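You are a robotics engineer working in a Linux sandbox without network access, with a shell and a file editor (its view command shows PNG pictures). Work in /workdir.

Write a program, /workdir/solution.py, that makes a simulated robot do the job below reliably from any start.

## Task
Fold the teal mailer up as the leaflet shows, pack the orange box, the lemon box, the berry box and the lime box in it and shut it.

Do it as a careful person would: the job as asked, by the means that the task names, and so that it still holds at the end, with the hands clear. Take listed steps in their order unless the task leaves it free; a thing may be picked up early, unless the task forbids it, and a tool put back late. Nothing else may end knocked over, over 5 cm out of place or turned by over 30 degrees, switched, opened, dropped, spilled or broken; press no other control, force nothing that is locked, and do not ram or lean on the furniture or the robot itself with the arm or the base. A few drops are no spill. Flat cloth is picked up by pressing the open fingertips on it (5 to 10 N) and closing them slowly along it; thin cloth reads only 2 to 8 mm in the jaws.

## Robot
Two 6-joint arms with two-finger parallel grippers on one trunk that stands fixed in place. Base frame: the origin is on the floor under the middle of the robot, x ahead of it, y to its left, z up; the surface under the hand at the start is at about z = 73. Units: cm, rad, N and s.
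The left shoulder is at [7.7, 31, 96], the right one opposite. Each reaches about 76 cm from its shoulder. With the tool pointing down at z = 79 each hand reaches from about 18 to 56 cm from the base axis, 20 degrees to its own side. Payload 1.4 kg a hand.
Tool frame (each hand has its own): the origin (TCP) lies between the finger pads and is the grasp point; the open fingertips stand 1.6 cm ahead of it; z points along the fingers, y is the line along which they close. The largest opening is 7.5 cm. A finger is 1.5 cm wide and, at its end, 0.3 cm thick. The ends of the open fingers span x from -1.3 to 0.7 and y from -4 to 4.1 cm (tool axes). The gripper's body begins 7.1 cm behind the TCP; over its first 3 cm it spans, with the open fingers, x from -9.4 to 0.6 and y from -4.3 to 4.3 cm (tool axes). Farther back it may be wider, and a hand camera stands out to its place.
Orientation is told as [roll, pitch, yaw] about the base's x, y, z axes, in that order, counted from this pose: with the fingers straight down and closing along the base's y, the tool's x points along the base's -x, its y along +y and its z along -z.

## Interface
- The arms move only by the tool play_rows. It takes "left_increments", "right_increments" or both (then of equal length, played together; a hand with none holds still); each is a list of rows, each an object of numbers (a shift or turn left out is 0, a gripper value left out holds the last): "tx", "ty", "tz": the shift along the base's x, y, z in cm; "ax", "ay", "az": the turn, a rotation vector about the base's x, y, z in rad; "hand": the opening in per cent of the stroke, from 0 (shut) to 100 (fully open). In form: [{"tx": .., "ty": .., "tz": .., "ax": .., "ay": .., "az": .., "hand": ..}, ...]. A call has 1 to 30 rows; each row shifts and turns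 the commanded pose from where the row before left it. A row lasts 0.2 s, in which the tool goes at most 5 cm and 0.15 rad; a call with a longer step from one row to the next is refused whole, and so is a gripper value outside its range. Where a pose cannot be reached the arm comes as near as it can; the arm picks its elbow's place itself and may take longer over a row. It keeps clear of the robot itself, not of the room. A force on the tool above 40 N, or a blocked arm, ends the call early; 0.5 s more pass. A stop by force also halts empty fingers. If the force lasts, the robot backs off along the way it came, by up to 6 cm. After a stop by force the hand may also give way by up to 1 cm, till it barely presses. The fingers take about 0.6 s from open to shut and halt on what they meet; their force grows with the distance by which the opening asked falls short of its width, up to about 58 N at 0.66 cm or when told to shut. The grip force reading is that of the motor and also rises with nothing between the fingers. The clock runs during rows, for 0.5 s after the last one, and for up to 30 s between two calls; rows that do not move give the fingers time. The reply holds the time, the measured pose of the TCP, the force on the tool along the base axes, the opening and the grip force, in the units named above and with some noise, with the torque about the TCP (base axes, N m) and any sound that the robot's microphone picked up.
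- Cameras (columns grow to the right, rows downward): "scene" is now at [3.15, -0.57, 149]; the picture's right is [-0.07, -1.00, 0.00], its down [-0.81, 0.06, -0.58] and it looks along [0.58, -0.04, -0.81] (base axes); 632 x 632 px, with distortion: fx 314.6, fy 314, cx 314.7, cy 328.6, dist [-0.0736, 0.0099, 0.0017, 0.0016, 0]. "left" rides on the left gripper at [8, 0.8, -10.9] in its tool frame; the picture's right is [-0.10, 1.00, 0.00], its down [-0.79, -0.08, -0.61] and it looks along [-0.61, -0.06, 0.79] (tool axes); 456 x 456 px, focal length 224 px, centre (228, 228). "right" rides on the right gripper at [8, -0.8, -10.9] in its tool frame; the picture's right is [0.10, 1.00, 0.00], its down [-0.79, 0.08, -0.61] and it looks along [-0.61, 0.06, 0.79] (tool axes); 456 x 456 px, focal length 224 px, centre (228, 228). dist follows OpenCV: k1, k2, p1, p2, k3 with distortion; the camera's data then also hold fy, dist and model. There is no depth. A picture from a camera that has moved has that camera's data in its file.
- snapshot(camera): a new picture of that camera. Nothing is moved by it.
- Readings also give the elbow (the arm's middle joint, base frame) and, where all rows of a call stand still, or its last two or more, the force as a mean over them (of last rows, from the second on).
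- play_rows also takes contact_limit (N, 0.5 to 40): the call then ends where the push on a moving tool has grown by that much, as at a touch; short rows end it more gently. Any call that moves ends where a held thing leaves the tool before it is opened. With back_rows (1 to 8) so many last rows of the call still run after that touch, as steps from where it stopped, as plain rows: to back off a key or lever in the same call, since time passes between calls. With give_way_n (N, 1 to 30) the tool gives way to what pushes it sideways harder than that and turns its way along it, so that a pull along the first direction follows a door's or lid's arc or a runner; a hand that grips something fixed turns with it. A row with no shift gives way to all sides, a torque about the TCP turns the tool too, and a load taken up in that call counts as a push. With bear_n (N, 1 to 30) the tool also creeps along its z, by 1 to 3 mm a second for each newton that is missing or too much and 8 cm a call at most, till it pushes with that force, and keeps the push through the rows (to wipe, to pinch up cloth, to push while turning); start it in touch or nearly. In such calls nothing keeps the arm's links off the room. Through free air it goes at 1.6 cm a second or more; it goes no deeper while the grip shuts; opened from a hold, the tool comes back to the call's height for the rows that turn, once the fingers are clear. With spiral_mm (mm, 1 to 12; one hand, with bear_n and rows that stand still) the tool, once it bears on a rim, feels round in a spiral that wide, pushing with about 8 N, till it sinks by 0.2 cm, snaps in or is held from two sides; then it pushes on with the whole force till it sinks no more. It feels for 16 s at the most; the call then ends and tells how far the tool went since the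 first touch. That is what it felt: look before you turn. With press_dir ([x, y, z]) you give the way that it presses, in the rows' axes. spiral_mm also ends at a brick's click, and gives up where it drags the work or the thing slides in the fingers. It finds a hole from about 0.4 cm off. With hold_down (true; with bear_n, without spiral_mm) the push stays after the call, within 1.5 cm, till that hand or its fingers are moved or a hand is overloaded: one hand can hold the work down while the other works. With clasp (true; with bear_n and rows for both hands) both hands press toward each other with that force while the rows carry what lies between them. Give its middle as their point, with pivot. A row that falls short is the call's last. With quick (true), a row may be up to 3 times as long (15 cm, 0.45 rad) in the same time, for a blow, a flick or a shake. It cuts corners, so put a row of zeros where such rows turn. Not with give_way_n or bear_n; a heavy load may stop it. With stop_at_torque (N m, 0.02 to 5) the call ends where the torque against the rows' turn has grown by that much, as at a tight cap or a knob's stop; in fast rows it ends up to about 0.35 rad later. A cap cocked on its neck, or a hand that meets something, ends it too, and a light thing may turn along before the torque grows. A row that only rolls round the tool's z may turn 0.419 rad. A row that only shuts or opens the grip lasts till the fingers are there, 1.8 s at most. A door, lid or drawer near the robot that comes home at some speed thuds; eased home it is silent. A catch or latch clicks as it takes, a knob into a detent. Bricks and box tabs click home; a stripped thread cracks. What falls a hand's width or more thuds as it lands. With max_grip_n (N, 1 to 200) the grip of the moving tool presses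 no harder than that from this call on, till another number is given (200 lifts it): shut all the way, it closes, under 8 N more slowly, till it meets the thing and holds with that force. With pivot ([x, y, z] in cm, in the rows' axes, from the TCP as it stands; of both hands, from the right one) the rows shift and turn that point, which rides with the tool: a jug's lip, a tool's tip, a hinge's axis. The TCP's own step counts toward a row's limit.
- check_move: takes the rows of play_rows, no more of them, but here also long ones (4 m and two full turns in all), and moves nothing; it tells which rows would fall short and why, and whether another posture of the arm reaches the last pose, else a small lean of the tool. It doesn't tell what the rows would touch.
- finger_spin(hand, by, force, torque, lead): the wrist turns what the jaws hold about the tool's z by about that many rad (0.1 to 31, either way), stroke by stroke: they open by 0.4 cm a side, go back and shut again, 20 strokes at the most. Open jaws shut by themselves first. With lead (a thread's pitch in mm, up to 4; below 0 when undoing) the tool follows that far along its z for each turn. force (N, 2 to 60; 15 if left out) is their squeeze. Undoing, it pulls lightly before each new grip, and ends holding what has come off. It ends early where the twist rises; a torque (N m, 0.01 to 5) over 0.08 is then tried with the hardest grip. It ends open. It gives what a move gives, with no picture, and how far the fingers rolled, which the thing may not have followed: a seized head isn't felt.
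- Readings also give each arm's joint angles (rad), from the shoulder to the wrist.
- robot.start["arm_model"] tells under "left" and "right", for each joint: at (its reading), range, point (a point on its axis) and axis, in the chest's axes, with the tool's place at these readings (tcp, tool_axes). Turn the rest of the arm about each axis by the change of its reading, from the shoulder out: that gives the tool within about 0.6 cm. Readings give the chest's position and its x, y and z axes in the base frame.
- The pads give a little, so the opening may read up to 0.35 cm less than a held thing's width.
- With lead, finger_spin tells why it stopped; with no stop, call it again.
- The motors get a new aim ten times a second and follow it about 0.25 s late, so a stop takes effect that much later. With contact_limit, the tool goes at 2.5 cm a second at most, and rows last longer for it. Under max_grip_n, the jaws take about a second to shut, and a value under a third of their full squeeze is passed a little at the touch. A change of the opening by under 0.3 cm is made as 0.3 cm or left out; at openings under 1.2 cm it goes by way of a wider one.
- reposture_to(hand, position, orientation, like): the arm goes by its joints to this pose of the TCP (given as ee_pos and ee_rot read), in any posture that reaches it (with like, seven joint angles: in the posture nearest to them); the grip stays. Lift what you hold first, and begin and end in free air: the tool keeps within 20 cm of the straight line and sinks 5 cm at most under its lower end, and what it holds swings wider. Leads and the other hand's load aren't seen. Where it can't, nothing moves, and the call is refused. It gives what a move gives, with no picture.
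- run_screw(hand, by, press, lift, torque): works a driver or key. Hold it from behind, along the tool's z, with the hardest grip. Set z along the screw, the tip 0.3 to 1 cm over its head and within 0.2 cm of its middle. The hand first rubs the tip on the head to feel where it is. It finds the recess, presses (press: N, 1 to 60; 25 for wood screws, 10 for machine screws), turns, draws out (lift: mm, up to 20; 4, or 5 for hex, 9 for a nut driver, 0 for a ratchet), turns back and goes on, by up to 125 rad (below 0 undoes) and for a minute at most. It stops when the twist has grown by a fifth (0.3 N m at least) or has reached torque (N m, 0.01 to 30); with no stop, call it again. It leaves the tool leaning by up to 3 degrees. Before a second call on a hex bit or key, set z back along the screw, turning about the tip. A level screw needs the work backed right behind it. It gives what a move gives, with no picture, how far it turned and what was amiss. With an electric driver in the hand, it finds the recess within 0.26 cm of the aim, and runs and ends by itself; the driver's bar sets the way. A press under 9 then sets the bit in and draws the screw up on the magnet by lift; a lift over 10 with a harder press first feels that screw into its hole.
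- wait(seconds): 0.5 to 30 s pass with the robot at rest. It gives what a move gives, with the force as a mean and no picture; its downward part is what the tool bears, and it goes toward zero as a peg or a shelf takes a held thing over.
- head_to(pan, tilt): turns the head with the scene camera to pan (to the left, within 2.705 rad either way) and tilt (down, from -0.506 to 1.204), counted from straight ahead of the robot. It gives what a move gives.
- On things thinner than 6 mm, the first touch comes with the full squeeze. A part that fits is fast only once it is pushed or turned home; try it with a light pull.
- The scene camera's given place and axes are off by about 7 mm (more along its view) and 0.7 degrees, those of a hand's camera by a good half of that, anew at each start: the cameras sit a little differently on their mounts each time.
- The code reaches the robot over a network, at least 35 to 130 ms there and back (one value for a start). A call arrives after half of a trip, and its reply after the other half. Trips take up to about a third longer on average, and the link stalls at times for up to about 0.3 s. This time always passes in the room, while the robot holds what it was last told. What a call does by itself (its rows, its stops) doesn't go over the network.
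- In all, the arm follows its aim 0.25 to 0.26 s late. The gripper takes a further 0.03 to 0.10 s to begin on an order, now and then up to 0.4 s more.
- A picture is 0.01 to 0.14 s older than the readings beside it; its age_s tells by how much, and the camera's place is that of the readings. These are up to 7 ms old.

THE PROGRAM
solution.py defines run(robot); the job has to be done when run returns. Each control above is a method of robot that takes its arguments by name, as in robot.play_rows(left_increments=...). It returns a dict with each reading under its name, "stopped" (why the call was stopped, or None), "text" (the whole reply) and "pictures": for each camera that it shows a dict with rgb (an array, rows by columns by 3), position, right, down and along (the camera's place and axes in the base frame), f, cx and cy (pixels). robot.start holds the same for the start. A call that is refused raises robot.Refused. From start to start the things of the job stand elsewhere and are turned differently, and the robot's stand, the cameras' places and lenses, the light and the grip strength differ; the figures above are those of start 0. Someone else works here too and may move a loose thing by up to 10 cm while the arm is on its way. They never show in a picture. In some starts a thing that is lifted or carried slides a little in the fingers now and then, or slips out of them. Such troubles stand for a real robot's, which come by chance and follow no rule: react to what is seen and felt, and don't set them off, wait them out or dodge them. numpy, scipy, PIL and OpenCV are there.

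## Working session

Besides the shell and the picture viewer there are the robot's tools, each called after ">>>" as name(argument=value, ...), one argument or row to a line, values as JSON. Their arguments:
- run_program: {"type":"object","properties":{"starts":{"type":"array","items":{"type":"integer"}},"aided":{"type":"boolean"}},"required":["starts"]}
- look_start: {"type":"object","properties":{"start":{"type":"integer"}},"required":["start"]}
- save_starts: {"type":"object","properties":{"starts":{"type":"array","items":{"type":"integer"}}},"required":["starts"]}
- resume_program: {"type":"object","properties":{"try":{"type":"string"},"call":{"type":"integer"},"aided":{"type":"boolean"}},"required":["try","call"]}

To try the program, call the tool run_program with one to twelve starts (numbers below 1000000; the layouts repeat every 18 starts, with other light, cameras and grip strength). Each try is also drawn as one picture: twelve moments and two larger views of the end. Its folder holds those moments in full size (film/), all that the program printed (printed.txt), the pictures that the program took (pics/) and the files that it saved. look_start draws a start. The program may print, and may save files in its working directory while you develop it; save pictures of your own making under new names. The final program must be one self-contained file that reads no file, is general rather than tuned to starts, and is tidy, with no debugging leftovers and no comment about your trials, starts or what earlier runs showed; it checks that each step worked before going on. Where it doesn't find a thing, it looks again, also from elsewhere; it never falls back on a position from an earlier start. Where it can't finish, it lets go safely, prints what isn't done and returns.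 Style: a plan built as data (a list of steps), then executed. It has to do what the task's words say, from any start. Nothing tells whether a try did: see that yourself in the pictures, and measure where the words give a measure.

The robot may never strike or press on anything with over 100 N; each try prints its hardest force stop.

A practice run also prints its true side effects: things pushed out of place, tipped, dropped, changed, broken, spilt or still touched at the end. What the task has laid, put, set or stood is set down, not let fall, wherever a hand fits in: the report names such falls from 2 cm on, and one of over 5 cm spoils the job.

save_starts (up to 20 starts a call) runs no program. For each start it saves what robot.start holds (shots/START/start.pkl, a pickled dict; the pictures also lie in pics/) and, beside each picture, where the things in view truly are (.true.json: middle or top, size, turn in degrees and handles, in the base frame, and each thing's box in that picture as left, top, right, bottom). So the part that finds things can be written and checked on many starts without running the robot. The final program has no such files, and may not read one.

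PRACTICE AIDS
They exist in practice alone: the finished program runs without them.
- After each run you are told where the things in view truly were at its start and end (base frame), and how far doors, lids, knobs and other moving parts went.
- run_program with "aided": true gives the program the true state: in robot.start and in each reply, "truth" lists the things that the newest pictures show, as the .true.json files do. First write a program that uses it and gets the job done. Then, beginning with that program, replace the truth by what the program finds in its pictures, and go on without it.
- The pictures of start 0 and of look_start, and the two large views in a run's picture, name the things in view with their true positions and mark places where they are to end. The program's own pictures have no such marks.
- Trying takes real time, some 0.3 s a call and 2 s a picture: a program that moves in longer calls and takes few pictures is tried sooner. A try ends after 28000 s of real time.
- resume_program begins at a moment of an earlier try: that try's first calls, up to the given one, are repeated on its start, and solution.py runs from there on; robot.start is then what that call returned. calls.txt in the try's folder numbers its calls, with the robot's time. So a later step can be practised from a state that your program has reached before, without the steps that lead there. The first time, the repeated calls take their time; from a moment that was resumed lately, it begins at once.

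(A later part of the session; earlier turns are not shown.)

```bash
cd /workdir; cat src/e_job.py
```

```text
# ---------------------------------------------------------------- poses at the mailer

OTHER = {"left": "right", "right": "left"}
EAR_STANDS = 74                         # least angle of an ear that a side can be rolled over
FOLLOW = 0.8                            # share of the fingers' way that a blank dragged by them goes
GAP = 7.8                               # between the open fingertips

# Where a hand holds the card down: spot (u, v), stance, opening, force.
ON_FLOOR_FRONT = ((6, -2), (0, 38, 5, 90), 0, 15)
ON_FLOOR_BACK = ((6, 1.5), (0, 35, 12, 90), 0, 15)
ON_FLOOR_INSIDE = ((3.3, 0), (-90, 34, 16, 180), 0, 14)
ON_SIDE_FLAP = ((17.3, 0), (0, 38, 0, 90), STROKE, 22)

# Ways of a fingertip along a panel's outer face: crease angle, u, v, clearance, stance.
UNDER_LID = [(0, 8.6, 14.5, 0, -90, 0, 55, 180), (8, 7.8, 14.5, 0.3, -90, 0, 57, 180), (20, 6.5, 14.5, 0.9, -90, 0, 60, 180),
             (50, 5.5, 14, 1.0, -90, -5, 60, 180), (78, 5.3, 13.5, 0.4, -90, -8, 57, 180), (95, 5.3, 13, 0.3, -90, -5, 53, 180)]
BEHIND_BACK = [(62, 5, 11, 1.2, -90, -14, 60, 180), (90, 5, 11, 0.4, -90, -5, 55, 180),
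               (105, 5, 11, 0.3, -90, -3, 51, 180), (125, 5, 11, 0.2, -90, 0, 45, 180), (151, 5, 11, 0.1, -90, 10, 35, 180)]
BEHIND_FRONT = [(15, 5, -8.8, 1.05, 0, 40, 31, 90), (35, 5, -8.6, 0.65, 0, 40, 35, 90), (55, 5, -8.5, 0.15, 0, 38, 36, 90),
                (95, 5, -8.4, 0.1, 0, 35, 25, 90), (130, 5, -8.4, 0.1, 0, 35, 18, 90), (159, 5, -8.6, 0.1, 0, 35, 15, 90)]
BEHIND_EAR = {
    "back": [(-22, 11.6, 5.8, 0.5, 187, -31, 8, -90), (0, 11.6, 5.8, 0.4, 187, -31, 8, -90),
             (25, 11.6, 6.15, 0.4, 187, -31, -8, -90), (60, 11.4, 6.4, 0.3, 187, -29, -27, -90),
             (90, 11.3, 6.35, 0.3, 187, -27, -31, -90), (138, 11.3, 6.3, 0.4, 187, -24, -31, -90)],
    "front": [(-22, 11.6, -5.8, 0.5, 187, -24, 22, 90), (0, 11.6, -5.8, 0.4, 187, -24, 22, 90),
              (25, 11.5, -6.15, 0.4, 187, -24, 18, 90), (60, 11.2, -6.3, 0.3, 187, -24, 10, 90),
              (90, 10.9, -6.1, 0.3, 187, -24, 5, 90), (143, 10.9, -6.0, 0.4, 187, -24, 0, 90)]}
BEHIND_WALL = {"front": [(angle, 6, -8.6, 0.3, 0, 35, 20, 90) for angle in (55, 94)],
               "back": [(angle, 5.5, 8.9, 0.3, -90, -5, 55, 180) for angle in (55, 94)]}

# Rolling a side over: outer wall's angle, inner wall's angle to it, way along the inner wall, clearance,
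# pitch, lean, and room between the second finger and the outer wall (jaws shut where it is below 0).
# The finger bears close to the rim at first; farther out, only the inner wall's crease would give.
ROLL = [(3, 22, 1.9, 0.5, 0, 50, -9), (20, 30, 1.7, 0.35, 0, 50, -9), (50, 32, 1.4, 0.3, 8, 54, -9),
        (86, 32, 1.2, 0.2, 22, 48, -9), (87, 33, 1.2, 0.2, 24, 46, 1.3), (91, 65, 1.3, 0.1, 32, 38, 0.9),
        (91, 105, 1.7, 0.1, 38, 18, 0.3), (90, 125, 3.0, 0.1, 38, 3, 0), (90, 150, 3.9, 0.05, 38, 0, 0)]
ROUND_OUTER = [(0, 12, -1, 0.6, -90, 10, 55, 180), (45, 12, -1, 0.2, -90, 22, 50, 180), (70, 12.2, -1, 0.1, -90, 30, 40, 180),
               (90, 12.3, -1, 0.1, -90, 36, 28, 180)]

# Leading the tuck flap in: lid's angle, flap's angle, way along the flap, lean, force.
TUCK_IN = [(53, 72, 3, 5, 0.8), (53, 83, 3, 10, 1.3), (53, 95, 3.1, 17, 1.6), (53, 110, 3.2, 25, 1.7), (53, 126, 3.3, 32, 1.7),
           (58, 126, 3.3, 32, 1.7), (63, 124, 3.2, 32, 1.6), (68, 120, 2.9, 32, 1.5), (73, 114, 2.5, 32, 1.3)]


def stays(angle):
    """The angle that a crease springs back to from this one."""
    return 0.6 * (angle - 15)


def outside(mailer, side, panel, u, v, clear):
    """A point off a panel's outer face and the direction into that face, as the hand on that side sees them."""
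    rot, shift = mailer.frames()[panel]
    mirror = np.array([SIDES[side], 1, 1])
    point = mailer.local(rot @ (np.array([u, v, -clear]) * mirror) + shift)
    return point * mirror, rot[:, 2] @ mailer.axes * mirror


def arc(mailer, side, panel, keys, first, last, stiffness=0.0, gap=0):
    """Poses of a fingertip that follows a panel from one crease angle to another.

    It leans on the panel as hard as a crease of that stiffness (N cm per degree) pushes back.
    """
    keys, poses, (_, crease, axis, _) = np.array(keys, float), [], PANELS[panel]
    for angle in np.linspace(first, last, 2 + int(abs(last - first) / 5)):
        u, v, clear, *stance = (np.interp(angle, keys[:, 0], column) for column in keys.T[1:])
        point, inward = outside(mailer.but({panel: angle}), side, panel, u, v, clear)
        point[2] = max(point[2], 0.3)
        lever = np.linalg.norm(np.cross([SIDES[side] * u, v, 0] - crease, axis))
        push = stiffness * max(angle - max(mailer[panel], stays(angle)), 0) / lever
        poses.append(Stance(mailer, side, *stance).at(point, push * inward, abs(gap), 0.8, -gap / 2))
    return poses


def roll_pose(mailer, side, outer, fold, along, clear, pitch, lean, room):
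    """One finger on the inner side wall; the other one, once the jaws are open, outside the outer wall."""
    rim = np.clip(fold - 30, 3, 98)
    folded = mailer.but({f"{side} outer": outer, f"{side} rim": rim, f"{side} inner": fold - rim})
    point, inward = outside(folded, side, f"{side} inner", 13.76 + along, -1.0, clear)
    point[2] = max(point[2], 0.3)
    gap = 0 if room < 0 else (SIDE_U + 0.1 + room - point[0]) / np.cos(np.radians(lean))
    return Stance(mailer, side, -90, pitch, lean, 180).at(point, inward * min(3 / along, 0.3 + outer / 120 + rim / 20), gap, 0.7, -gap / 2)


def half_rolled(mailer, side):
    return mailer[f"{side} rim"] + mailer[f"{side} inner"] > 65 and not stands(mailer, side)


def flap_grip(mailer, side, panel, opening=0, pitch=45):
    """The jaws on both faces of a wing, or of the tuck flap."""
    upright = mailer.but({"back": 90, "lid": 0, panel: 0})
    u, height, pitch = (4.8, 16.66, 41) if panel == "tuck" else (LID_U + 2.1, 10.6, pitch)
    pose = Stance(upright, side, 0, pitch).at([u, HALF_V, height])
    (rot0, shift0), (rot, shift) = upright.frames()[panel], mailer.frames()[panel]
    return Pose(rot @ rot0.T @ (pose.tip - shift0) + shift, rot @ rot0.T @ pose.axes, opening=opening)


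def straddle(mailer, side, panel, spot, stance, clear=0.1, least=0.0, force=0.0):
    """One finger at a spot on the outer face of a wing or the tuck flap, the other one on the lid."""
    stance = Stance(mailer, side, *stance)
    if panel != "tuck":
        stance.corner = -stance.corner
    point, inward = outside(mailer, side, panel, *spot, clear)
    rot, shift = mailer.frames()["lid"]
    gap = ((shift - stance.origin - stance.frame @ point) @ rot[:, 2] - 0.1) / (stance.across @ rot[:, 2])
    gap = max(gap, least)
    return stance.at(point, force * inward, gap, 0.7, -gap / 2)


def over_wing(mailer, side, wing, lid, clear=0.15, least=0.0, force=0.0):
    folded, stance = mailer.but({f"{side} wing": wing, "lid": lid}), (20, 42, min(1.25 * lid, 52), 90)
    return straddle(folded, side, f"{side} wing", (LID_U + 2.7, 17.2 - lid / 60), stance, clear, least, force)


def over_tuck(mailer, lid, tuck, along, lean, force, clear=0.1):
    folded = mailer.but({"lid": lid, "tuck": tuck})
    return straddle(folded, "right", "tuck", (1.5, 19.47 + along), (0, 45, lean, 90), clear, 4.3 * (lid < 53), force)


def on_lid(mailer, lid, u, force=0.0):
    point, inward = outside(mailer.but({"lid": lid}), "left", "lid", u, 17.4, 0.15)
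    return Stance(mailer, "left", 0, 51).at(point, force * inward, 0, 0.6)


def on_side_wall(mailer, side, opening=0):
    return Stance(mailer, side, -90, 43).at([EAR_U, -1.8, 3.4], opening=opening)


def on_front_wall(mailer, side, opening=0):
    point, _ = outside(mailer, side, "front", 5, -8.4, 0)
    return Stance(mailer, side, 0, 45, 90 - mailer["front"], 90).at(point, opening=opening)


def box_grip(box, pitch):
    """The jaws across a box, the camera toward its x."""
    hand = box.axes @ tool_axes(0, pitch)
    return Pose(box.bottom + box.axes @ [0.4, 0, 0.8] - 0.55 * np.clip(pitch / 10, -1, 1) * hand[:, 0], hand)


# ---------------------------------------------------------------- folding

class Folder(Watcher):
    """Slides the mailer about and folds its creases."""

    def approach(self, paths, **options):
        """Swing hands to the first poses of their paths, go on to the last, and see that the mailer is still there."""
        held = bool(self.touching)
        self.rig.move_both({side: [path[0].swung()] for side, path in paths.items()}, **options)
        self.touching |= set(paths)
        self.rig.move_both({side: path[1:] for side, path in paths.items()})
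        self.rig.settle(*paths)
        if not held:
            self.confirm()

    def withdraw(self, *sides, opening=None):
        """Ease off, back the hands out along their fingers and take them to their lookouts."""
        goals = {side: self.rig.arms[side].goal for side in sides}
        self.rig.move_both({side: [goal.shifted(0, opening=opening)] * (3 if opening else 1)
                            + [goal.shifted(0.4 * UP), goal.shifted(0.4 * UP).backed(3), goal.shifted(2.5 * UP).backed(8)]
                            for side, goal in goals.items()})
        self.touching -= set(sides)
        self.look_out(*sides)

    @contextmanager
    def holding(self, side, spot, stance, opening, force):
        """Keep the card down with one hand."""
        stance, spot = Stance(self.mailer, side, *stance), np.r_[spot, 0.15]
        self.approach({side: [stance.at(spot + 3 * UP, opening=opening).backed(8), stance.at(spot + UP)]})
        self.rig.move(side, stance.at(spot, -2 * UP, pace=0.4), stance.at(spot, -force * UP))
        self.holder = side
        yield
        self.withdraw(side)

    def pinch(self, side, grip, force):
        """Shut the jaws on both faces of a wall or a flap."""
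        self.approach({side: [grip.backed(6), grip]})
        self.rig.move(side, *[grip.shifted(0, opening=0)] * 6, max_grip_n=force)

    @contextmanager
    def gripping(self, side):
        """Hold the mailer by a latched side wall."""
        self.pinch(side, on_side_wall(self.mailer, side, 3.2), 15)
        self.holder = side
        yield
        self.withdraw(side, opening=3)

    def stroke(self, ways, force=8):
        """Press shut fingertips on something flat and draw it along; ways holds points and axes for each hand."""
        ways = {side: [Pose(point - (0.55 * axes[:, 0] if axes[2, 0] < -0.1 else 0), axes, opening=0) for point in points]
                for side, (points, axes) in ways.items()}
        self.approach({side: [way[0].shifted(7 * UP, opening=0), way[0].shifted(UP)] for side, way in ways.items()})
        self.rig.move_together({side: (
            [way[0].shifted(0, -2 * UP, pace=0.4), way[0].shifted(0, -force * UP)],
            [b.shifted(0, force * (0.44 * unit(b.tip - a.tip) - UP), pace=1.0) for a, b in zip(way, way[1:])],
            [way[-1].shifted(0, -force * UP), way[-1], way[-1].shifted(7 * UP)]) for side, way in ways.items()})
        self.touching.clear()

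    def tow(self, place):
        """Take the mailer by its front wall and draw it to a place."""
        mailer, arms = self.mailer, self.rig.arms
        goal = mailer.but({key: place[key] for key in PLACE})
        side = max(SIDES, key=lambda side: (arms[side].reaches([on_front_wall(mailer, side)]), not half_rolled(mailer, side),
                                            SIDES[side] * wrap(mailer["yaw"] - goal["yaw"])))
        self.pinch(side, on_front_wall(mailer, side, 3.2), 20)
        self.rig.move(side, on_front_wall(goal, side).shifted(0, pace=0.7))
        self.rig.settle(side)
        self.withdraw(side, opening=3)
        return goal

    def nudge(self, place):
        """Slide the blank one stroke toward a place; it follows the fingers only in part."""
        mailer, goal, ways = self.mailer, next_stop(self.mailer, place), {}
        centre = mailer.place(CENTRE)
        swing, shift = wrap(goal["yaw"] - mailer["yaw"]), goal.place(CENTRE) - centre
        if mailer["back"] > 10:
            spots = {side: np.array([16.8 * sign, 0, 0.15]) for side, sign in SIDES.items()}
        elif np.linalg.norm(shift) > 4:
            side = "left" if (centre + shift / 2)[1] > 0 else "right"
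            near = mailer.local([34, -6 * SIDES[side], TABLE_Z] - shift) - CENTRE
            spots = {side: CENTRE + near * [1, 1, 0] * min(1, 5 / np.linalg.norm(near))}
        else:
            across = about(UP, -90 - mailer["yaw"] - swing / FOLLOW / 2)[:, 0]
            spots = {side: CENTRE + min(11, on_card(sign * across) - 1.5) * sign * across for side, sign in SIDES.items()}
        for side, spot in spots.items():
            way = [centre + t * shift + about(UP, t * swing) @ (mailer.place(spot) - centre) for t in np.linspace(0, 1 / FOLLOW, 7)]
            ways[side] = way, self.rig.arms[side].easy_axes(way) if mailer["back"] < 10 else Stance(mailer, side, 0, 38).axes
        self.stroke(ways)
        return goal

    def slide(self, name):
        """Take the mailer nearer to one of its working places; gives where it should have come to."""
        goal = (self.tow if self.mailer["front"] > 65 else self.nudge)(self.table.places[name])
        return {key: goal[key] for key in PLACE}

    def lift_edge(self, sides, panel, crease, way, length, least=8, target=45):
        """Raise a flat panel's edge: one finger stands on the card, the other one carries the edge round it.

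        crease is the point (u, v) of the crease to work at, way the direction (degrees) from there to the edge.
        """
        rig, first = self.rig, np.clip(self.mailer[panel], 0, 15)
        out, gap, press = about(UP, way)[:, 0], GAP - 0.8, 14
        behind = gap - length * np.cos(np.radians(first))
        anchor, rate = np.r_[crease, 0.1] - behind * out, length / (length + behind)

        def pose(roll, gap, force, share=0.0, opening=None, lift=0.0, pace=2.0):
            """The hand rolled about the standing finger; the other one takes a share of the force."""
            along = np.cos(np.radians(roll - 1.2)) * out + np.sin(np.radians(roll - 1.2)) * UP
            dip = max(pitch, np.interp(roll, (5, 25), (0, 28)))
            stance = Stance(self.mailer, "right", 0 if way % 180 else -90, dip, roll - 1.2, way)
            return stance.at(anchor + lift * UP + share * gap * along, -force * UP, opening, pace, out.sum() * gap * (share - 0.5))

        for pitch, side in itertools.product(range(least, 40, 4), sides):
            arm = rig.arms[side]
            if arm.reaches((pose(roll, GAP, 0, lift=lift) for roll in (0, 10, 20, 30) for lift in (0, 6)), 0.25):
                break
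        self.rest(OTHER[side])
        self.approach({side: [pose(0, GAP, 0, opening=STROKE, lift=6), pose(0, GAP, 0, lift=0.7)]}, max_grip_n=9)
        rig.move(side, pose(0, GAP, 2, 0.5, pace=0.3), pose(0, GAP, press / 2, 0.3), pose(0, GAP, press, 0.3))
        rig.move(side, *[pose(0, gap, press, 0.3, gap - 2.8)] * 7)
        for angles in np.array_split(np.arange(first + 3, target + 1, 3.0), 3):
            path = []
            for angle in angles:
                roll = rate * (angle - first)
                gap = behind * np.cos(np.radians(roll)) + length * np.cos(np.radians(angle - roll))
                path.append(pose(roll, gap, min(press + roll, 21), 0, gap - 2.8))
            rig.move(side, *path, holding=True)
            if arm.opening < gap - 2.2:
                break
        else:
            rig.wait(4)
        roll = min(roll, rate * max(stays(target) - first, 0))
        rig.move(side, pose(roll, gap, press), pose(roll, GAP, 6, 0, STROKE), pose(roll, GAP, 3), pose(roll, GAP, 0, lift=0.5),
                 pose(roll, GAP, 0, lift=4), pose(0, GAP, 0, lift=6))
        self.touching.clear()

    def sweep(self, side, panel, keys, stiffness, dwell, entry, mailer=None, gap=0):
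        """Push a panel past its place, let the crease set, and ease it back; entry lists offsets to come in by."""
        mailer, frame = mailer or self.mailer, Stance(self.mailer, side).frame
        top = keys[-1][0]
        way = arc(mailer, side, panel, keys, max(keys[0][0], mailer[panel] - 20), top, stiffness, gap)
        self.approach({side: [way[0].shifted(frame @ offset, opening=gap) for offset in entry]})
        self.rig.move(side, *way)
        self.rig.wait(dwell)
        same_spot = [(key[0], *keys[-1][1:3], *key[3:]) for key in keys]
        way = arc(mailer, side, panel, same_spot, top, max(keys[0][0], stays(top) - 8), 0, gap)
        self.rig.move(side, *way, *(way[-1].shifted(frame @ offset) for offset in entry[::-1]))

    def raise_back(self):
        """Slip a finger in under the raised wing and bring up the back wall by the lid."""
        rig, mailer, stance = self.rig, self.mailer, Stance(self.mailer, "right", -90, 0, 55, 180)
        with self.holding("left", *ON_FLOOR_FRONT):
            self.approach({"right": [stance.at([14.5, 14.5, 6], opening=0), stance.at([13.5, 14.5, 1])]})
            rig.move("right", stance.at([13.5, 14.5, 0.25], -UP, pace=0.4), stance.at([11, 14.5, 0.25], -UP, pace=0.6),
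                     *arc(mailer, "right", "back", UNDER_LID, 0, 95, 0.15))
            rig.wait(2)
            rig.move("right", *arc(mailer, "right", "back", UNDER_LID, 95, 40))
        with self.holding("left", *ON_SIDE_FLAP):
            rig.move("right", *arc(mailer, "right", "back", UNDER_LID[:-1] + BEHIND_BACK[2:], 40, 151, 0.15))
            rig.wait(10)
            way = arc(mailer, "right", "back", BEHIND_BACK, 151, 73)
            rig.move("right", *way, way[-1].shifted(mailer.axes @ [9, 0, 2]))
            self.look_out("right")

    def crease_back(self):
        with self.holding("left", *ON_SIDE_FLAP):
            self.sweep("right", "back", BEHIND_BACK, 0.15, 10, [(8.8, -0.3, 0.3), (4, 0.2, 0.2)])
            self.look_out("right")

    def crease_front(self):
        with self.holding("left", *ON_FLOOR_BACK):
            self.sweep("right", "front", BEHIND_FRONT, 0.15, 10, [(0, -1.4, 6), (0, -1.7, 0.1)], gap=4)
            self.look_out("right")

    def crease_ears(self, side):
        with self.holding(OTHER[side], *ON_FLOOR_INSIDE):
            for wall, keys in BEHIND_EAR.items():
                ear = f"{side} {wall} ear"
                if self.mailer[ear] < EAR_STANDS:
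                    self.sweep(side, ear, keys, 0.045, 7, [(5.5, 0, 6.5), (2.5, 0, 1.5)], self.mailer.but({wall: 84}))
            self.look_out(side)

    def right_walls(self):
        """Push the front and back wall upright again where they lean outward."""
        with self.holding("left", *ON_SIDE_FLAP):
            for wall, entry in (("back", [(9.5, 0, 3), (4, 0, 1)]), ("front", [(3, -2, 5), (0, 0, 1)])):
                self.sweep("right", wall, BEHIND_WALL[wall], 0.15, 3, entry)
                self.look_out("right")

    def take_flap(self, side, panel, **options):
        self.pinch(side, flap_grip(self.mailer, side, panel, 4, **options), 8)

    def flatten_wing(self):
        """Bend the raised wing back level with the lid, out of the side wall's way."""
        grips = [flap_grip(self.mailer.but({"right wing": angle, "back": back}), "right", "right wing", pitch=40)
                 for angle, back in ((0, 85), (-20, 88), (0, 86))]
        with self.holding("left", *ON_SIDE_FLAP):
            self.take_flap("right", "right wing", pitch=40)
            self.rig.move("right", *grips[:2])
            self.rig.wait(4)
            self.rig.move("right", grips[2])
            self.withdraw("right", opening=3)

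    def roll_side(self, side):
        """Roll a side wall up and over the ears, till the jaws stand astride it."""
        rig, mailer = self.rig, self.mailer
        low, keys = Stance(mailer, side, -90, 0, 50, 180), ROLL
        if half_rolled(mailer, side):
            way, keys = arc(mailer, side, f"{side} outer", ROUND_OUTER, mailer[f"{side} outer"] - 15, 90, 0.1, -7), ROLL[6:]
            self.approach({side: [way[0].shifted(6 * UP + 2 * low.frame[:, 0], opening=7), way[0]]}, max_grip_n=10)
            rig.move(side, *way, roll_pose(mailer, side, *keys[0]))
        else:
            self.approach({side: [low.at([21.5, -1, 6], opening=0), low.at([20.5, -1, 1])]}, max_grip_n=10)
            rig.move(side, low.at([20, -1, 0.3], -0.5 * UP, pace=0.4), low.at([17, -1, 0.3], -0.5 * UP, pace=0.6))
        for first, last in zip(keys, keys[1:]):
            between = [last] if first[-1] < 0 <= last[-1] else np.linspace(first, last, 6)[1:]
            rig.move(side, *(roll_pose(mailer, side, *key) for key in between))

    def latch_side(self, side):
        """Roll a side over, squeeze it flat at its foot and rub it down till its tabs click into the floor."""
        rig, mailer, clicks = self.rig, self.mailer, self.rig.clicks
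        stance, rubbed = Stance(mailer, side, -90, 38), side in self.rubbed

        def astride(height, down=0, opening=None, pace=0.3, inward=0.0):
            return stance.at([EAR_U - inward, 0.3, height], -down * UP, opening, pace)

        with self.holding(OTHER[side], *ON_FLOOR_INSIDE):
            if stands(mailer, side):
                self.rubbed.add(side)
                self.approach({side: [astride(5, opening=3.5).backed(6), astride(3, pace=2, inward=0.3)]})
            else:
                self.roll_side(side)
            rig.move(side, astride(0.2, 0, 2.6, 0.4, 0.75), astride(0.2, 3, None, 0.4, 0.75))
            height = np.clip(mailer.local(rig.arms[side].pose.tip)[2], -0.3, 0.6) + 0.65
            for grip in (7, 5.5, 8.5, 4.5):
                rig.move(side, astride(height, inward=0.75))
                rig.settle(side)
                rig.move(side, *[astride(height, -1, 0)] * 8, max_grip_n=26)
                rig.move(side, *[astride(height, 0, 0)] * 6, max_grip_n=grip)
                with suppress(Trouble):
                    rig.move(side, *[astride(height, 21)] * 5)
                rig.move(side, astride(height - 0.5), *[astride(height - 0.5, opening=2.4, inward=0.6)] * 2)
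                if rig.clicks > clicks:
                    break
            if rig.clicks > clicks or rubbed:
                self.clicked.add(side)
            rig.move(side, astride(3, pace=1), astride(3).backed(7))
        self.touching.clear()

    def crease_wing(self, side):
        """Fold a wing in, first by its faces, then squeezed toward the lid."""
        rig, mailer, wing = self.rig, self.mailer, f"{side} wing"
        angle, lid, aside = mailer[wing], mailer["lid"], mailer.axes[:, 0] * 5 * SIDES[side] + UP
        with self.gripping(OTHER[side]):
            if angle < 45:
                self.take_flap(side, wing)
                rig.move(side, *(flap_grip(mailer.but({wing: angle}), side, wing) for angle in np.linspace(angle, 100, 8)[1:]))
                rig.wait(3)
                rig.move(side, *(flap_grip(mailer.but({wing: angle}), side, wing) for angle in (80, 60)))
                self.withdraw(side, opening=3)
                angle = 55
            first, last = (over_wing(mailer, side, angle, lid, 0.9, 4.6) for angle in (angle - 5, 80))
            self.approach({side: [first.shifted(aside, opening=first.opening), first]}, max_grip_n=6)
            rig.move(side, *(over_wing(mailer, side, angle, lid, 0.1, 4.6 * (angle < 108), 1.5) for angle in np.linspace(angle, 148, 14)))
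            rig.wait(7)
            rig.move(side, *(over_wing(mailer, side, angle, lid, 0.1, 4.6 * (angle < 108)) for angle in (130, 110, 95)), last, last.shifted(aside))
            self.look_out(side)

    def crease_tuck(self):
        rig, mailer = self.rig, self.mailer

        def grips(first, last):
            return [flap_grip(mailer.but({"lid": lid, "tuck": tuck}), "right", "tuck") for lid, tuck in np.linspace(first, last, 10)]

        with self.gripping("left"):
            self.take_flap("right", "tuck")
            rig.move("right", *grips((mailer["lid"], mailer["tuck"]), (-58, 130)))
            rig.wait(8)
            rig.move("right", *grips((-58, 130), (2, 70)))
            self.withdraw("right", opening=3)

    def lower_lid(self):
        """Keep both wings in and bring the lid down till they are between the side walls."""
        rig, mailer, lid = self.rig, self.mailer, self.mailer["lid"]
        aside = {side: mailer.axes[:, 0] * 5 * sign + UP for side, sign in SIDES.items()}
        first = {side: over_wing(mailer, side, 76, lid, 0.6, 4.4) for side in SIDES}
        self.approach({side: [pose.shifted(aside[side], opening=pose.opening), pose] for side, pose in first.items()})
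        rig.move_both({side: [over_wing(mailer, side, 94, lid, 0.1, 4.4, 0.5),
                              *(over_wing(mailer, side, 94, angle, 0.1, 0, 0.5) for angle in np.linspace(lid, 58, 10)[1:])]
                       for side in SIDES})
        rig.wait(3)
        last = {side: over_wing(mailer, side, 84, 36, 0.6, 4) for side in SIDES}
        rig.move_both({side: [over_wing(mailer, side, 88, 48, 0.3, 3.5), pose, pose.shifted(aside[side])] for side, pose in last.items()})
        self.touching.clear()

    def tuck_in(self):
        """With one hand behind the mailer, bend the tuck flap back and lead it down behind the front wall."""
        rig, mailer = self.rig, self.mailer
        lid, stop = mailer["lid"], Stance(mailer, "left", -90, 0, 60, 180)
        behind = [stop.at([10, 7.5, 7], opening=0), stop.at([4, 7, 2.4]), stop.at([-2, 6.8, 2])]
        self.approach({"left": behind})
        rig.move("left", stop.at([-2, 5.7, 2], pace=0.5))
        first = over_tuck(mailer, lid, 68, 3, 5, 0, 0.6)
        self.approach({"right": [first.shifted(mailer.axes @ [5, 0, 6], opening=first.opening), first.shifted(3 * UP), first]})
        rig.move("right", *(over_tuck(mailer, angle, 70, 3, 5, 0.5) for angle in np.linspace(lid, 52, 5)))
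        rig.follow("right", [over_tuck(mailer, *key) for key in TUCK_IN])
        taking = on_lid(mailer, 66, 4.5)
        rig.move("left", behind[-1], stop.at([0, 7.2, 6]), taking.shifted(4 * UP), taking, on_lid(mailer, 74, 4.5, 1.5))
        pose = over_tuck(mailer, 72, 103, 2.2, 32, 0)
        rig.move("right", pose.shifted(0, opening=pose.opening + 0.5))
        self.withdraw("right")
        self.press_on(74, 4.5)

    def press_on(self, lid, u):
        """Go on pressing the lid till it is shut."""
        mailer = self.mailer
        self.rig.move("left", *(on_lid(mailer, max(angle, lid), u, force) for angle, force in ((76, 1.5), (83, 2), (90, 4), (90, 6))))
        self.rig.wait(5)
        self.rig.move("left", on_lid(mailer, 90, u), on_lid(mailer, 90, u).shifted(7 * UP))
        self.touching.clear()

    def press_lid(self):
        mailer = self.mailer
        first = on_lid(mailer, mailer["lid"] - 8, 0)
        self.approach({"left": [first.shifted(6 * UP, opening=0), first]})
        self.press_on(mailer["lid"], 0)


def on_card(direction):
    """How far the flat blank reaches from its middle in a direction."""
    outlines = [outline[:, :2].astype(np.float32) for *_, outline in PANELS.values()]
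    for reach in np.arange(5, 14, 0.5):
        point = tuple((CENTRE + reach * direction)[:2])
        if max(cv2.pointPolygonTest(outline, point, True) for outline in outlines) < -0.4:
            break
    return reach


def next_stop(mailer, final):
    """Where one stroke is to take the blank: toward its place first, then round."""
    swing, shift = np.clip(wrap(final["yaw"] - mailer["yaw"]), -35, 35), final.place(CENTRE) - mailer.place(CENTRE)
    if np.linalg.norm(shift) > 4 and mailer["back"] < 10:
        swing, shift = 0, shift * min(1, 10 / np.linalg.norm(shift))
    turned = mailer.but({"yaw": mailer["yaw"] + swing})
    x, y, _ = turned.origin + mailer.place(CENTRE) + shift - turned.place(CENTRE)
    return turned.but({"x": x, "y": y})
```

```bash
cd /workdir; cat src/f_pack.py src/d_watch.py src/d_cal.py
```

```text
# ---------------------------------------------------------------- packing

PITCH = 37          # of a hand that sets a box into the mailer
CARRY = 2.8         # height at which a box travels over the table
HOVER = 6           # height from which a hand comes down on a box
WING_ROOM = 5.6     # a packed box farther than this from the middle is in a wing's way

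# For each box in turn: its place along the mailer, the place where it comes down, its tilt, and its drop,
# which keeps the finger clear of its neighbour.
BERTHS = [(-5.05, -4.6, -13, 0), (-1.8, 0.2, 0, 1.1), (1.4, 3.1, 0, 1.1), (4.85, 5.45, 13, 0.9)]


class Grip(namedtuple("Grip", "side pitch twist")):
    """A way to take a box; jaws that are twisted against it turn it as they shut."""

    def on(self, box):
        return box_grip(Box(box.bottom, box.axes @ about(UP, self.twist)), self.pitch)


def area(mailer, us, vs):
    return mailer.place([(us[0], vs[0], 0), (us[1], vs[0], 0), (us[1], vs[1], 0), (us[0], vs[1], 0)])


class Packer(Folder):
    """Moves the boxes: out of the way while the mailer is folded, then into it."""

    def __init__(self, robot):
        super().__init__(robot)
        self.row, self.packed, self.carrying = [], (), None

    def busy_cells(self):
        """The part of the table that the mailer and the hands working on it still need."""
        first, flat, upright = self.table.places.values()
        mailer, polygons = self.mailer, [area(upright, (-25.5, 25.5), (-5, 6)), area(upright, (-19, 19), (-11, 11))]
        if mailer["right outer"] > 45:
            return self.table.cover([area(mailer, (-15, 15), (-20, 10))], 0)
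        if mailer["back"] < 45:
            polygons += [area(place, (-21, 21), (-11, 25)) for place in (first, flat)] + [area(flat, (0, 25.5), (8, 26))]
        way = [mailer]
        while mailer["back"] < 45 and offset(way[-1], first) > 0.1:
            goal = next_stop(way[-1], first)
            steps = [goal["x"] - way[-1]["x"], goal["y"] - way[-1]["y"], goal["yaw"] - way[-1]["yaw"]]
            way += [way[-1].moved(PLACE, np.multiply(steps, share)) for share in (0.25, 0.5, 0.75, 1)]
        return self.table.cover(polygons, 0) | self.table.cover([o for stop in way for o in stop.outlines().values()], 2)

    def allows(self, grip, box):
        pose = grip.on(box)
        return self.table.has_room(pose) and self.rig.arms[grip.side].reaches([pose, pose.shifted(HOVER * UP)])

    def grips(self, box, pitches=(PITCH,), twists=(0,)):
        """The grips by which a box can be taken, best first."""
        sides = sorted(SIDES, key=lambda side: SIDES[side] * box.bottom[1])
        grips = (Grip(side, pitch, twist + half) for side, twist, pitch, half in itertools.product(sides, twists, pitches, (0, 180)))
        return (grip for grip in grips if self.allows(grip, box))

    def in_the_way(self):
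        busy = self.busy_cells()
        return [name for name, box in self.boxes.items() if name not in self.packed and (
            (self.table.cover([footprint(box, (-0.6, -0.6))], 0) & busy).any()
            or len(self.latched) == 2 and not any(self.grips(box)))]

    def parking_for(self, name):
        """A grip on a box and the pose that sets it on a free spot from which it can be packed later, or None."""
        box, middle = self.boxes[name], self.table.places["upright"]["y"]
        others = [footprint(other, (1, 2.5)) for key, other in self.boxes.items() if key != name and key not in self.packed]
        free = self.table.top & ~self.busy_cells() & ~self.table.cover(others, 0)
        spots = [Box(np.array([x, middle + sign * u, TABLE_Z]), about(UP, 180))
                 for x in np.arange(38, 60, 1.0) for u in np.arange(22, 37, 1.0) for sign in (-1, 1)]
        spots = [spot for spot in spots if free[self.table.cover([footprint(spot, (0.7, 0.7))], 0)].all()]
        spots.sort(key=lambda spot: spot.bottom[0] + abs(spot.bottom[1]) - 40 * (spot.bottom[1] * box.bottom[1] > 0))
        grips = list(itertools.islice(self.grips(box, (PITCH, 24, 12, 44, 0, -22), (0, 15, -15, 30, -30)), 6))
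        for spot in spots[:150]:
            for grip, half in itertools.product(grips, (0, 180)):
                if self.allows(grip._replace(twist=half), spot) and any(self.grips(spot)):
                    return grip, grip._replace(twist=half).on(spot)
        return None

    def find_boxes(self):
        """Find the boxes on the table; for those that do not show, look with the hands' cameras too."""
        self.rest(*SIDES)
        self.boxes = find_boxes(self.rig.look("scene"))
        for (x, y), side in itertools.product(((34, 26), (44, 12), (30, 38)), SIDES):
            if all(name in self.boxes or name in self.packed for name in BOXES):
                return
            self.rig.move(side, Pose([x, -y * SIDES[side], 98], tool_axes(180, 15), pace=None))
            self.boxes = find_boxes(self.rig.look("scene")) | find_boxes(self.rig.look(side)) | self.boxes
            self.rest(side)

    def look_close(self, name, side, pose):
        """Find a box with a hand's camera, from above a pose at the box."""
        self.rig.move(side, self.lookout(side), pose.shifted(HOVER * UP, opening=STROKE, pace=None))
        view = self.rig.look(side)
        box, score = fit_lying(view, colour_maps(view), name, self.boxes[name], 1.6)
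        if score < BOX_SHOWS:
            raise Trouble(f"the {name} box is not where it was")
        return box

    def draw_near(self, name):
        """Draw a box that no hand can grip toward the robot with a fingertip."""
        top = self.boxes[name].bottom + BOX[2] * UP
        side = "left" if top[1] > 0 else "right"
        way = np.outer(np.linspace(0, 9, 4), unit([42, -29 * SIDES[side], top[2]] - top))
        axes = self.rig.arms[side].easy_axes(top + way)
        top = self.look_close(name, side, Pose(top, axes)).bottom + BOX[2] * UP
        self.stroke({side: (top + way, axes)}, 5)

    def take(self, name, grip):
        """Look at a box from close by, grip it and lift it."""
        rig, side = self.rig, grip.side
        pose = grip.on(self.look_close(name, side, grip.on(self.boxes[name])))
        rig.move(side, pose.shifted(2.5 * UP, opening=5.6 + abs(wrap(grip.twist, 180)) / 17))
        rig.settle(side)
        rig.move(side, pose.shifted(0, pace=1.0))
        rig.settle(side)
        rig.move(side, *[pose.shifted(0, opening=0)] * 8, max_grip_n=15)
        self.carrying = side
        self.check_hold()
        rig.move(side, pose.shifted(CARRY * UP), holding=True)

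    def check_hold(self):
        if abs(self.rig.arms[self.carrying].opening - BOX[1] + 0.1) > 0.4:
            self.carrying = None
            raise Trouble("the box is not in the jaws")

    def release(self, side, pose, opening, *way):
        self.rig.move(side, *[pose.shifted(0, opening=opening)] * 3, *way)
        self.carrying = None

    def park(self):
        """Move one of the boxes that are in the way."""
        names = self.in_the_way()
        for name in names:
            found = self.parking_for(name)
            if found:
                return self.move_box(name, *found)
        return self.draw_near(names[0])

    def move_box(self, name, grip, put):
        rig, side = self.rig, grip.side
        self.take(name, grip)
        rig.move(side, *level_way(rig.arms[side], put.shifted(CARRY * UP)), holding=True)
        rig.settle(side)
        rig.move(side, put.shifted(0, -UP, pace=0.6), holding=True)
        self.release(side, put, 5, put.shifted(HOVER * UP))

    def hold_on(self, name, side, box):
        """How a box that should be in this place sits in the jaws: its bottom and axes in the tool's frame."""
        view, hand = self.rig.look(OTHER[side]), self.rig.arms[side].pose
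        seen, score = fit_box(view, colour_maps(view), name, lambda x: Box(
            box.bottom + box.axes @ [x[0], 0, x[1]], box.axes @ about([0, 1, 0], x[2])), [1.5, 1, 15])
        box = seen if score > 0.18 else box
        return (box.bottom - hand.tip) @ hand.axes, hand.axes.T @ box.axes

    def pack(self, name):
        """Take a box, bring it down into the mailer beside the row of packed ones, and close the row up with it."""
        if name not in self.boxes:
            raise Trouble(f"the {name} box does not show")
        rig, mailer, grip = self.rig, self.mailer, next(self.grips(self.boxes[name]))
        side, (u, entry, tilt, drop) = grip.side, BERTHS[len(self.row)]
        arm, sign, edge = rig.arms[side], SIDES[side], np.sign(tilt) * BOX[1] / 2
        held = Grip(side, PITCH, 0).on(Box(np.zeros(3), np.eye(3)))
        offset, attitude = -held.tip @ held.axes, held.axes.T

        def over(u, v, height, pace=2.0):
            axes = mailer.axes @ about([0, 1, 0], -tilt) @ about(UP, -90)
            bottom, hand = mailer.place([u - edge, v + 0.2, CARD + height]) + edge * axes[:, 1], axes @ attitude.T
            return Pose(bottom - hand @ offset, hand, pace=pace)

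        self.take(name, grip)
        self.look_out(OTHER[side])
        rig.move(side, *level_way(arm, over(19 * sign, -1.5, CARRY)), over(14 * sign, -1.5, 6.4), over(entry, -1, 6.4, 3), holding=True)
        self.check_hold()
        mailer = refit_place(rig.look(side), mailer)
        offset, attitude = self.hold_on(name, side, Box(arm.pose.tip + arm.pose.axes @ offset, arm.pose.axes @ attitude))
        rig.move(side, over(entry, 0, 5.5), over(entry, 0, 2.4), holding=True)
        rig.settle(side)
        rig.move(side, over(entry, 0, 1.1, 0.5), over(u, 0, 1.1, 0.4), holding=True)
        rig.settle(side)
        rig.move(side, over(u, 0, drop, 0.4), holding=True)
        self.release(side, over(u, 0, drop), 3.7, over(u - tilt / 28, 0, drop + 2.5, 1), over(u - tilt / 28, -2, drop + 7))

    def look_inside(self):
        """See how the boxes lie in the mailer; they have been packed in their order."""
        self.row = boxes_in(self.scene, self.mailer)[:len(BOXES)]
        self.packed = BOXES[:len(self.row)]

    def stray(self):
        """The packed box that leaves too little room for a wing or the next box, and where it belongs; or None."""
        if self.row and self.row[0] < -WING_ROOM:
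            return self.row[0], BERTHS[0][0] + 0.2
        if self.row and self.row[-1] > (WING_ROOM if len(self.row) == len(BOXES) else BERTHS[len(self.row)][1] - BOX[1] - 0.4):
            return self.row[-1], BERTHS[len(self.row) - 1][0]
        return None

    def close_row(self):
        """Draw a packed box to its place with a fingertip on its top."""
        first, last = self.stray()
        side = "left" if first + last < 0 else "right"
        first, last = np.array([first, last + 0.3 * np.sign(last - first)]) * SIDES[side] + 0.7 * (abs(first) < 3.5)
        stance, top = Stance(self.mailer, side, -90, PITCH, np.interp(min(first, last), (1, 5), (28, 4)), 180), CARD + BOX[2]
        with self.gripping(OTHER[side]):
            self.approach({side: [stance.at([first, 0.2, 5], opening=0).backed(6), stance.at([first, 0.2, top + 1])]})
            self.rig.move(side, stance.at([first, 0.2, top], -4 * UP, pace=0.4))
            self.rig.follow(side, [stance.at([u, 0.2, top], -4 * UP, pace=0.4) for u in np.linspace(first, last, 4)[1:]])
            self.withdraw(side)


def offset(mailer, place):
    """How far a mailer is from a place, counting three degrees as a centimetre."""
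    return max(abs(mailer["x"] - place["x"]), abs(mailer["y"] - place["y"]), abs(wrap(mailer["yaw"] - place["yaw"])) / 3)


def level_way(arm, last):
    """Poses on to one at about the same height, turning the way round that the arm's joints allow."""
    first, start, end = arm.goal, arm.wanted, arm.reach(last)
    poses = [arm.pose_at(start + share * (end - start)) for share in np.linspace(0, 1, 7)[1:]]
    for pose, share in zip(poses, np.linspace(0, 1, 7)[1:]):
        heading = [np.degrees(np.arctan2(p.axes[1, 1], p.axes[0, 1])) for p in (first, pose, last)]
        ends = [Pose(p.tip, about(UP, heading[1] - yaw) @ p.axes) for p, yaw in ((first, heading[0]), (last, heading[2]))]
        level = ends[0].toward(ends[1], share)
        pose.tip, pose.axes, pose.pace = level.tip, level.axes, 3.0
    return poses


# ---------------------------------------------------------------- keeping track of things

CENTRE = np.array([0.0, 6.0, 0.15])     # middle of the flat blank's upper face
SURVEY = [((0, 0, 17), (-90, 0, 0, 0)), ((10, 0, 12), (30, 20, 0, 0)), ((6, -2, 11), (-120, 0, 25, 180))]
FREE_GRIP = 30


def stands(mailer, side):
    """Whether a side wall stays up by itself, which it does only with its tabs in their slots."""
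    return mailer[f"{side} outer"] > 76


class Watcher:
    """Knows where the mailer, the boxes and the table are, and where the hands wait."""

    def __init__(self, robot):
        self.rig = Rig(robot)
        self.mailer = self.table = self.scene = self.holder = None
        self.boxes, self.sightings = {}, []
        self.touching, self.rubbed, self.clicked, self.latched = set(), set(), set(), set()

    def wait_at(self, poses):
        arms = self.rig.arms
        paths = {side: [pose] for side, pose in poses.items()
                 if arms[side].goal.rows_to(pose, 1) > 1 or arms[side].opening < STROKE - 0.5}
        if paths:
            self.rig.move_both(paths, max_grip_n=FREE_GRIP)
        for side in poses:
            if not arms[side].aim_known:
                self.rig.aim_anew(side)

    def rest(self, *sides):
        """Take hands out of the scene camera's view of the table."""
        self.wait_at({side: Pose([27, -41 * SIDES[side], 99], tool_axes(-135 * SIDES[side]), opening=STROKE, pace=None)
                      for side in sides})

    def lookout(self, side):
        """The pose from which a hand's camera sees the mailer end on."""
        return Stance(self.table.places["upright"], side, -15, 35).at([20, -3, 16], opening=STROKE, pace=None)

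    def look_out(self, *sides):
        self.wait_at({side: self.lookout(side) for side in sides})

    def survey(self):
        """Look at the flat blank from all round, and calibrate the arms and cameras on it."""
        rig = self.rig
        rig.take(rig.robot.head_to(pan=0, tilt=1.0))
        self.rest(*SIDES)
        self.scene = rig.look("scene")
        self.mailer, share = find_blank(self.scene)
        if share < 0.5:
            raise Trouble("the flat mailer does not show")
        x, y, _ = self.mailer.place(CENTRE)
        middle, views = Mailer({"x": np.clip(x - 6, 35, 41), "y": np.clip(y, -8, 8), "yaw": -90}), [self.scene]
        for side, arm in rig.arms.items():
            poses = [Stance(middle, side, *stance).at(point, opening=STROKE, pace=None) for point, stance in SURVEY]
            for pose in poses + ([self.lookout(side)] if self.table else []):
                if arm.solve(pose) is not None:
                    rig.move(side, pose)
                    views.append(rig.look(side))
            self.rest(side)
        self.confirm()
        self.mailer, _ = calibrate(rig, self.sightings + [[self.mailer, *views]])
        self.sightings.append([self.mailer, *views])
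        self.boxes = find_boxes(self.scene)
        self.table = self.table or Table(self.scene, self.mailer, self.boxes)

    def confirm(self):
        """Make sure that the mailer still lies where it was last seen."""
        teal = cv2.erode(np.uint8(self.scene.cyan > TEAL), np.ones((3, 3))) & self.scene.cover(self.mailer)
        if (teal & (self.rig.look("scene").yellow > WOOD)).sum() > 0.05 * teal.sum():
            raise Trouble("the mailer has moved")

    def see(self, expected):
        """Find the mailer anew, knowing which creases have been worked on and what they should have come to."""
        self.look_out(*SIDES)
        views = [self.rig.look(camera) for camera in ("scene", *SIDES)]
        fixed = [f"{side} {part}" for side in self.latched for part in ("outer", "rim", "inner", "front ear", "back ear")]
        fixed += ["front", "back"] * (len(self.latched) == 2)
        self.scene, self.mailer = views[0], fit_mailer(views, self.mailer, expected, dict.fromkeys(fixed, 90.0))
        standing = {side for side in SIDES if stands(self.mailer, side)}
        self.mailer = self.mailer.but({f"{side} {part}": 90.0 for side in standing for part in ("rim", "inner")})
        self.latched = standing & self.clicked


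FINGERTIPS = np.array([[0.5, -4.03, 1.6], [0.5, 4.03, 1.6]])      # open, tool frame


def fingertip_misses(views):
    """Where the open fingertips show in one hand's pictures, as a function of its camera's mount error."""
    view = copy.copy(views[0])
    bright = np.max([other.smooth.max(2) for other in views], 0)
    position, axes = view.position, view.axes = view.told
    found = []
    for tip in FINGERTIPS:
        column, row = view.project(tip).astype(int)
        patch = cv2.resize(bright[row - 20:row + 40, column - 30:column + 30], None, fx=4, fy=4)
        dark = np.percentile(patch, 3)
        mask = patch < dark + 0.4 * (np.percentile(patch[:120], 50) - dark)
        _, labels, stats, _ = cv2.connectedComponentsWithStats(mask.astype(np.uint8))
        rows, columns = np.nonzero(labels == 1 + stats[1:, cv2.CC_STAT_AREA].argmax())
        top = np.array([columns[rows < rows.min() + 8].mean(), rows.min()])
        found.append((top + 0.5) / 4 - 0.5 + [column - 30, row - 20])

    def misses(mount):
        view.position, view.axes = position + mount[:3], turn(mount[3:]) @ axes
        return (view.project(FINGERTIPS) - found).ravel()

    return misses


def calibrate(rig, sightings):
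    """Fit the arms' and cameras' errors to pictures of the flat blank; gives the blank's last place.

    Each sighting is a list of the blank's rough place and the views of it there.
    """
    arms, views = list(rig.arms.values()), [view for _, *views in sightings for view in views]
    tips = [fingertip_misses([view for view in views if view.camera == arm.side]) for arm in arms]
    per_arm = np.r_[[0.02] * 6, 0.8, 0.5, 0.4, 0.012, 0.012, [0.3] * 3, [0.006] * 3]
    spreads = np.r_[[0.6] * 3, [0.01] * 3, per_arm, per_arm, [3.0, 3.0, 5.0] * len(sightings)]

    def unpack(x):
        rig.errors = x[:40]
        for arm, errors in zip(arms, x[6:40].reshape(2, -1)):
            arm.true, arm.mount = arm.chain.adjusted(errors[:6], errors[6:9], errors[9:11]), errors[11:]
        for view in views:
            rig.place_camera(view)
        return [moved for (mailer, *seen), shift in zip(sightings, x[40:].reshape(-1, 3))
                for moved in [mailer.moved(PLACE, shift)] * len(seen)]

    def fingertips(_):
        return np.concatenate([4 * soften(misses(arm.mount), 1.5) for arm, misses in zip(arms, tips)])

    reaches = [8, 4, 2.5, 2] if rig.errors.any() else [24, 14, 8, 4, 2.5, 2]
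    x, misses = fit_outline(views, unpack, np.r_[rig.errors, np.zeros(len(spreads) - 40)], spreads, reaches, fingertips)
    return unpack(x)[-1], misses
```

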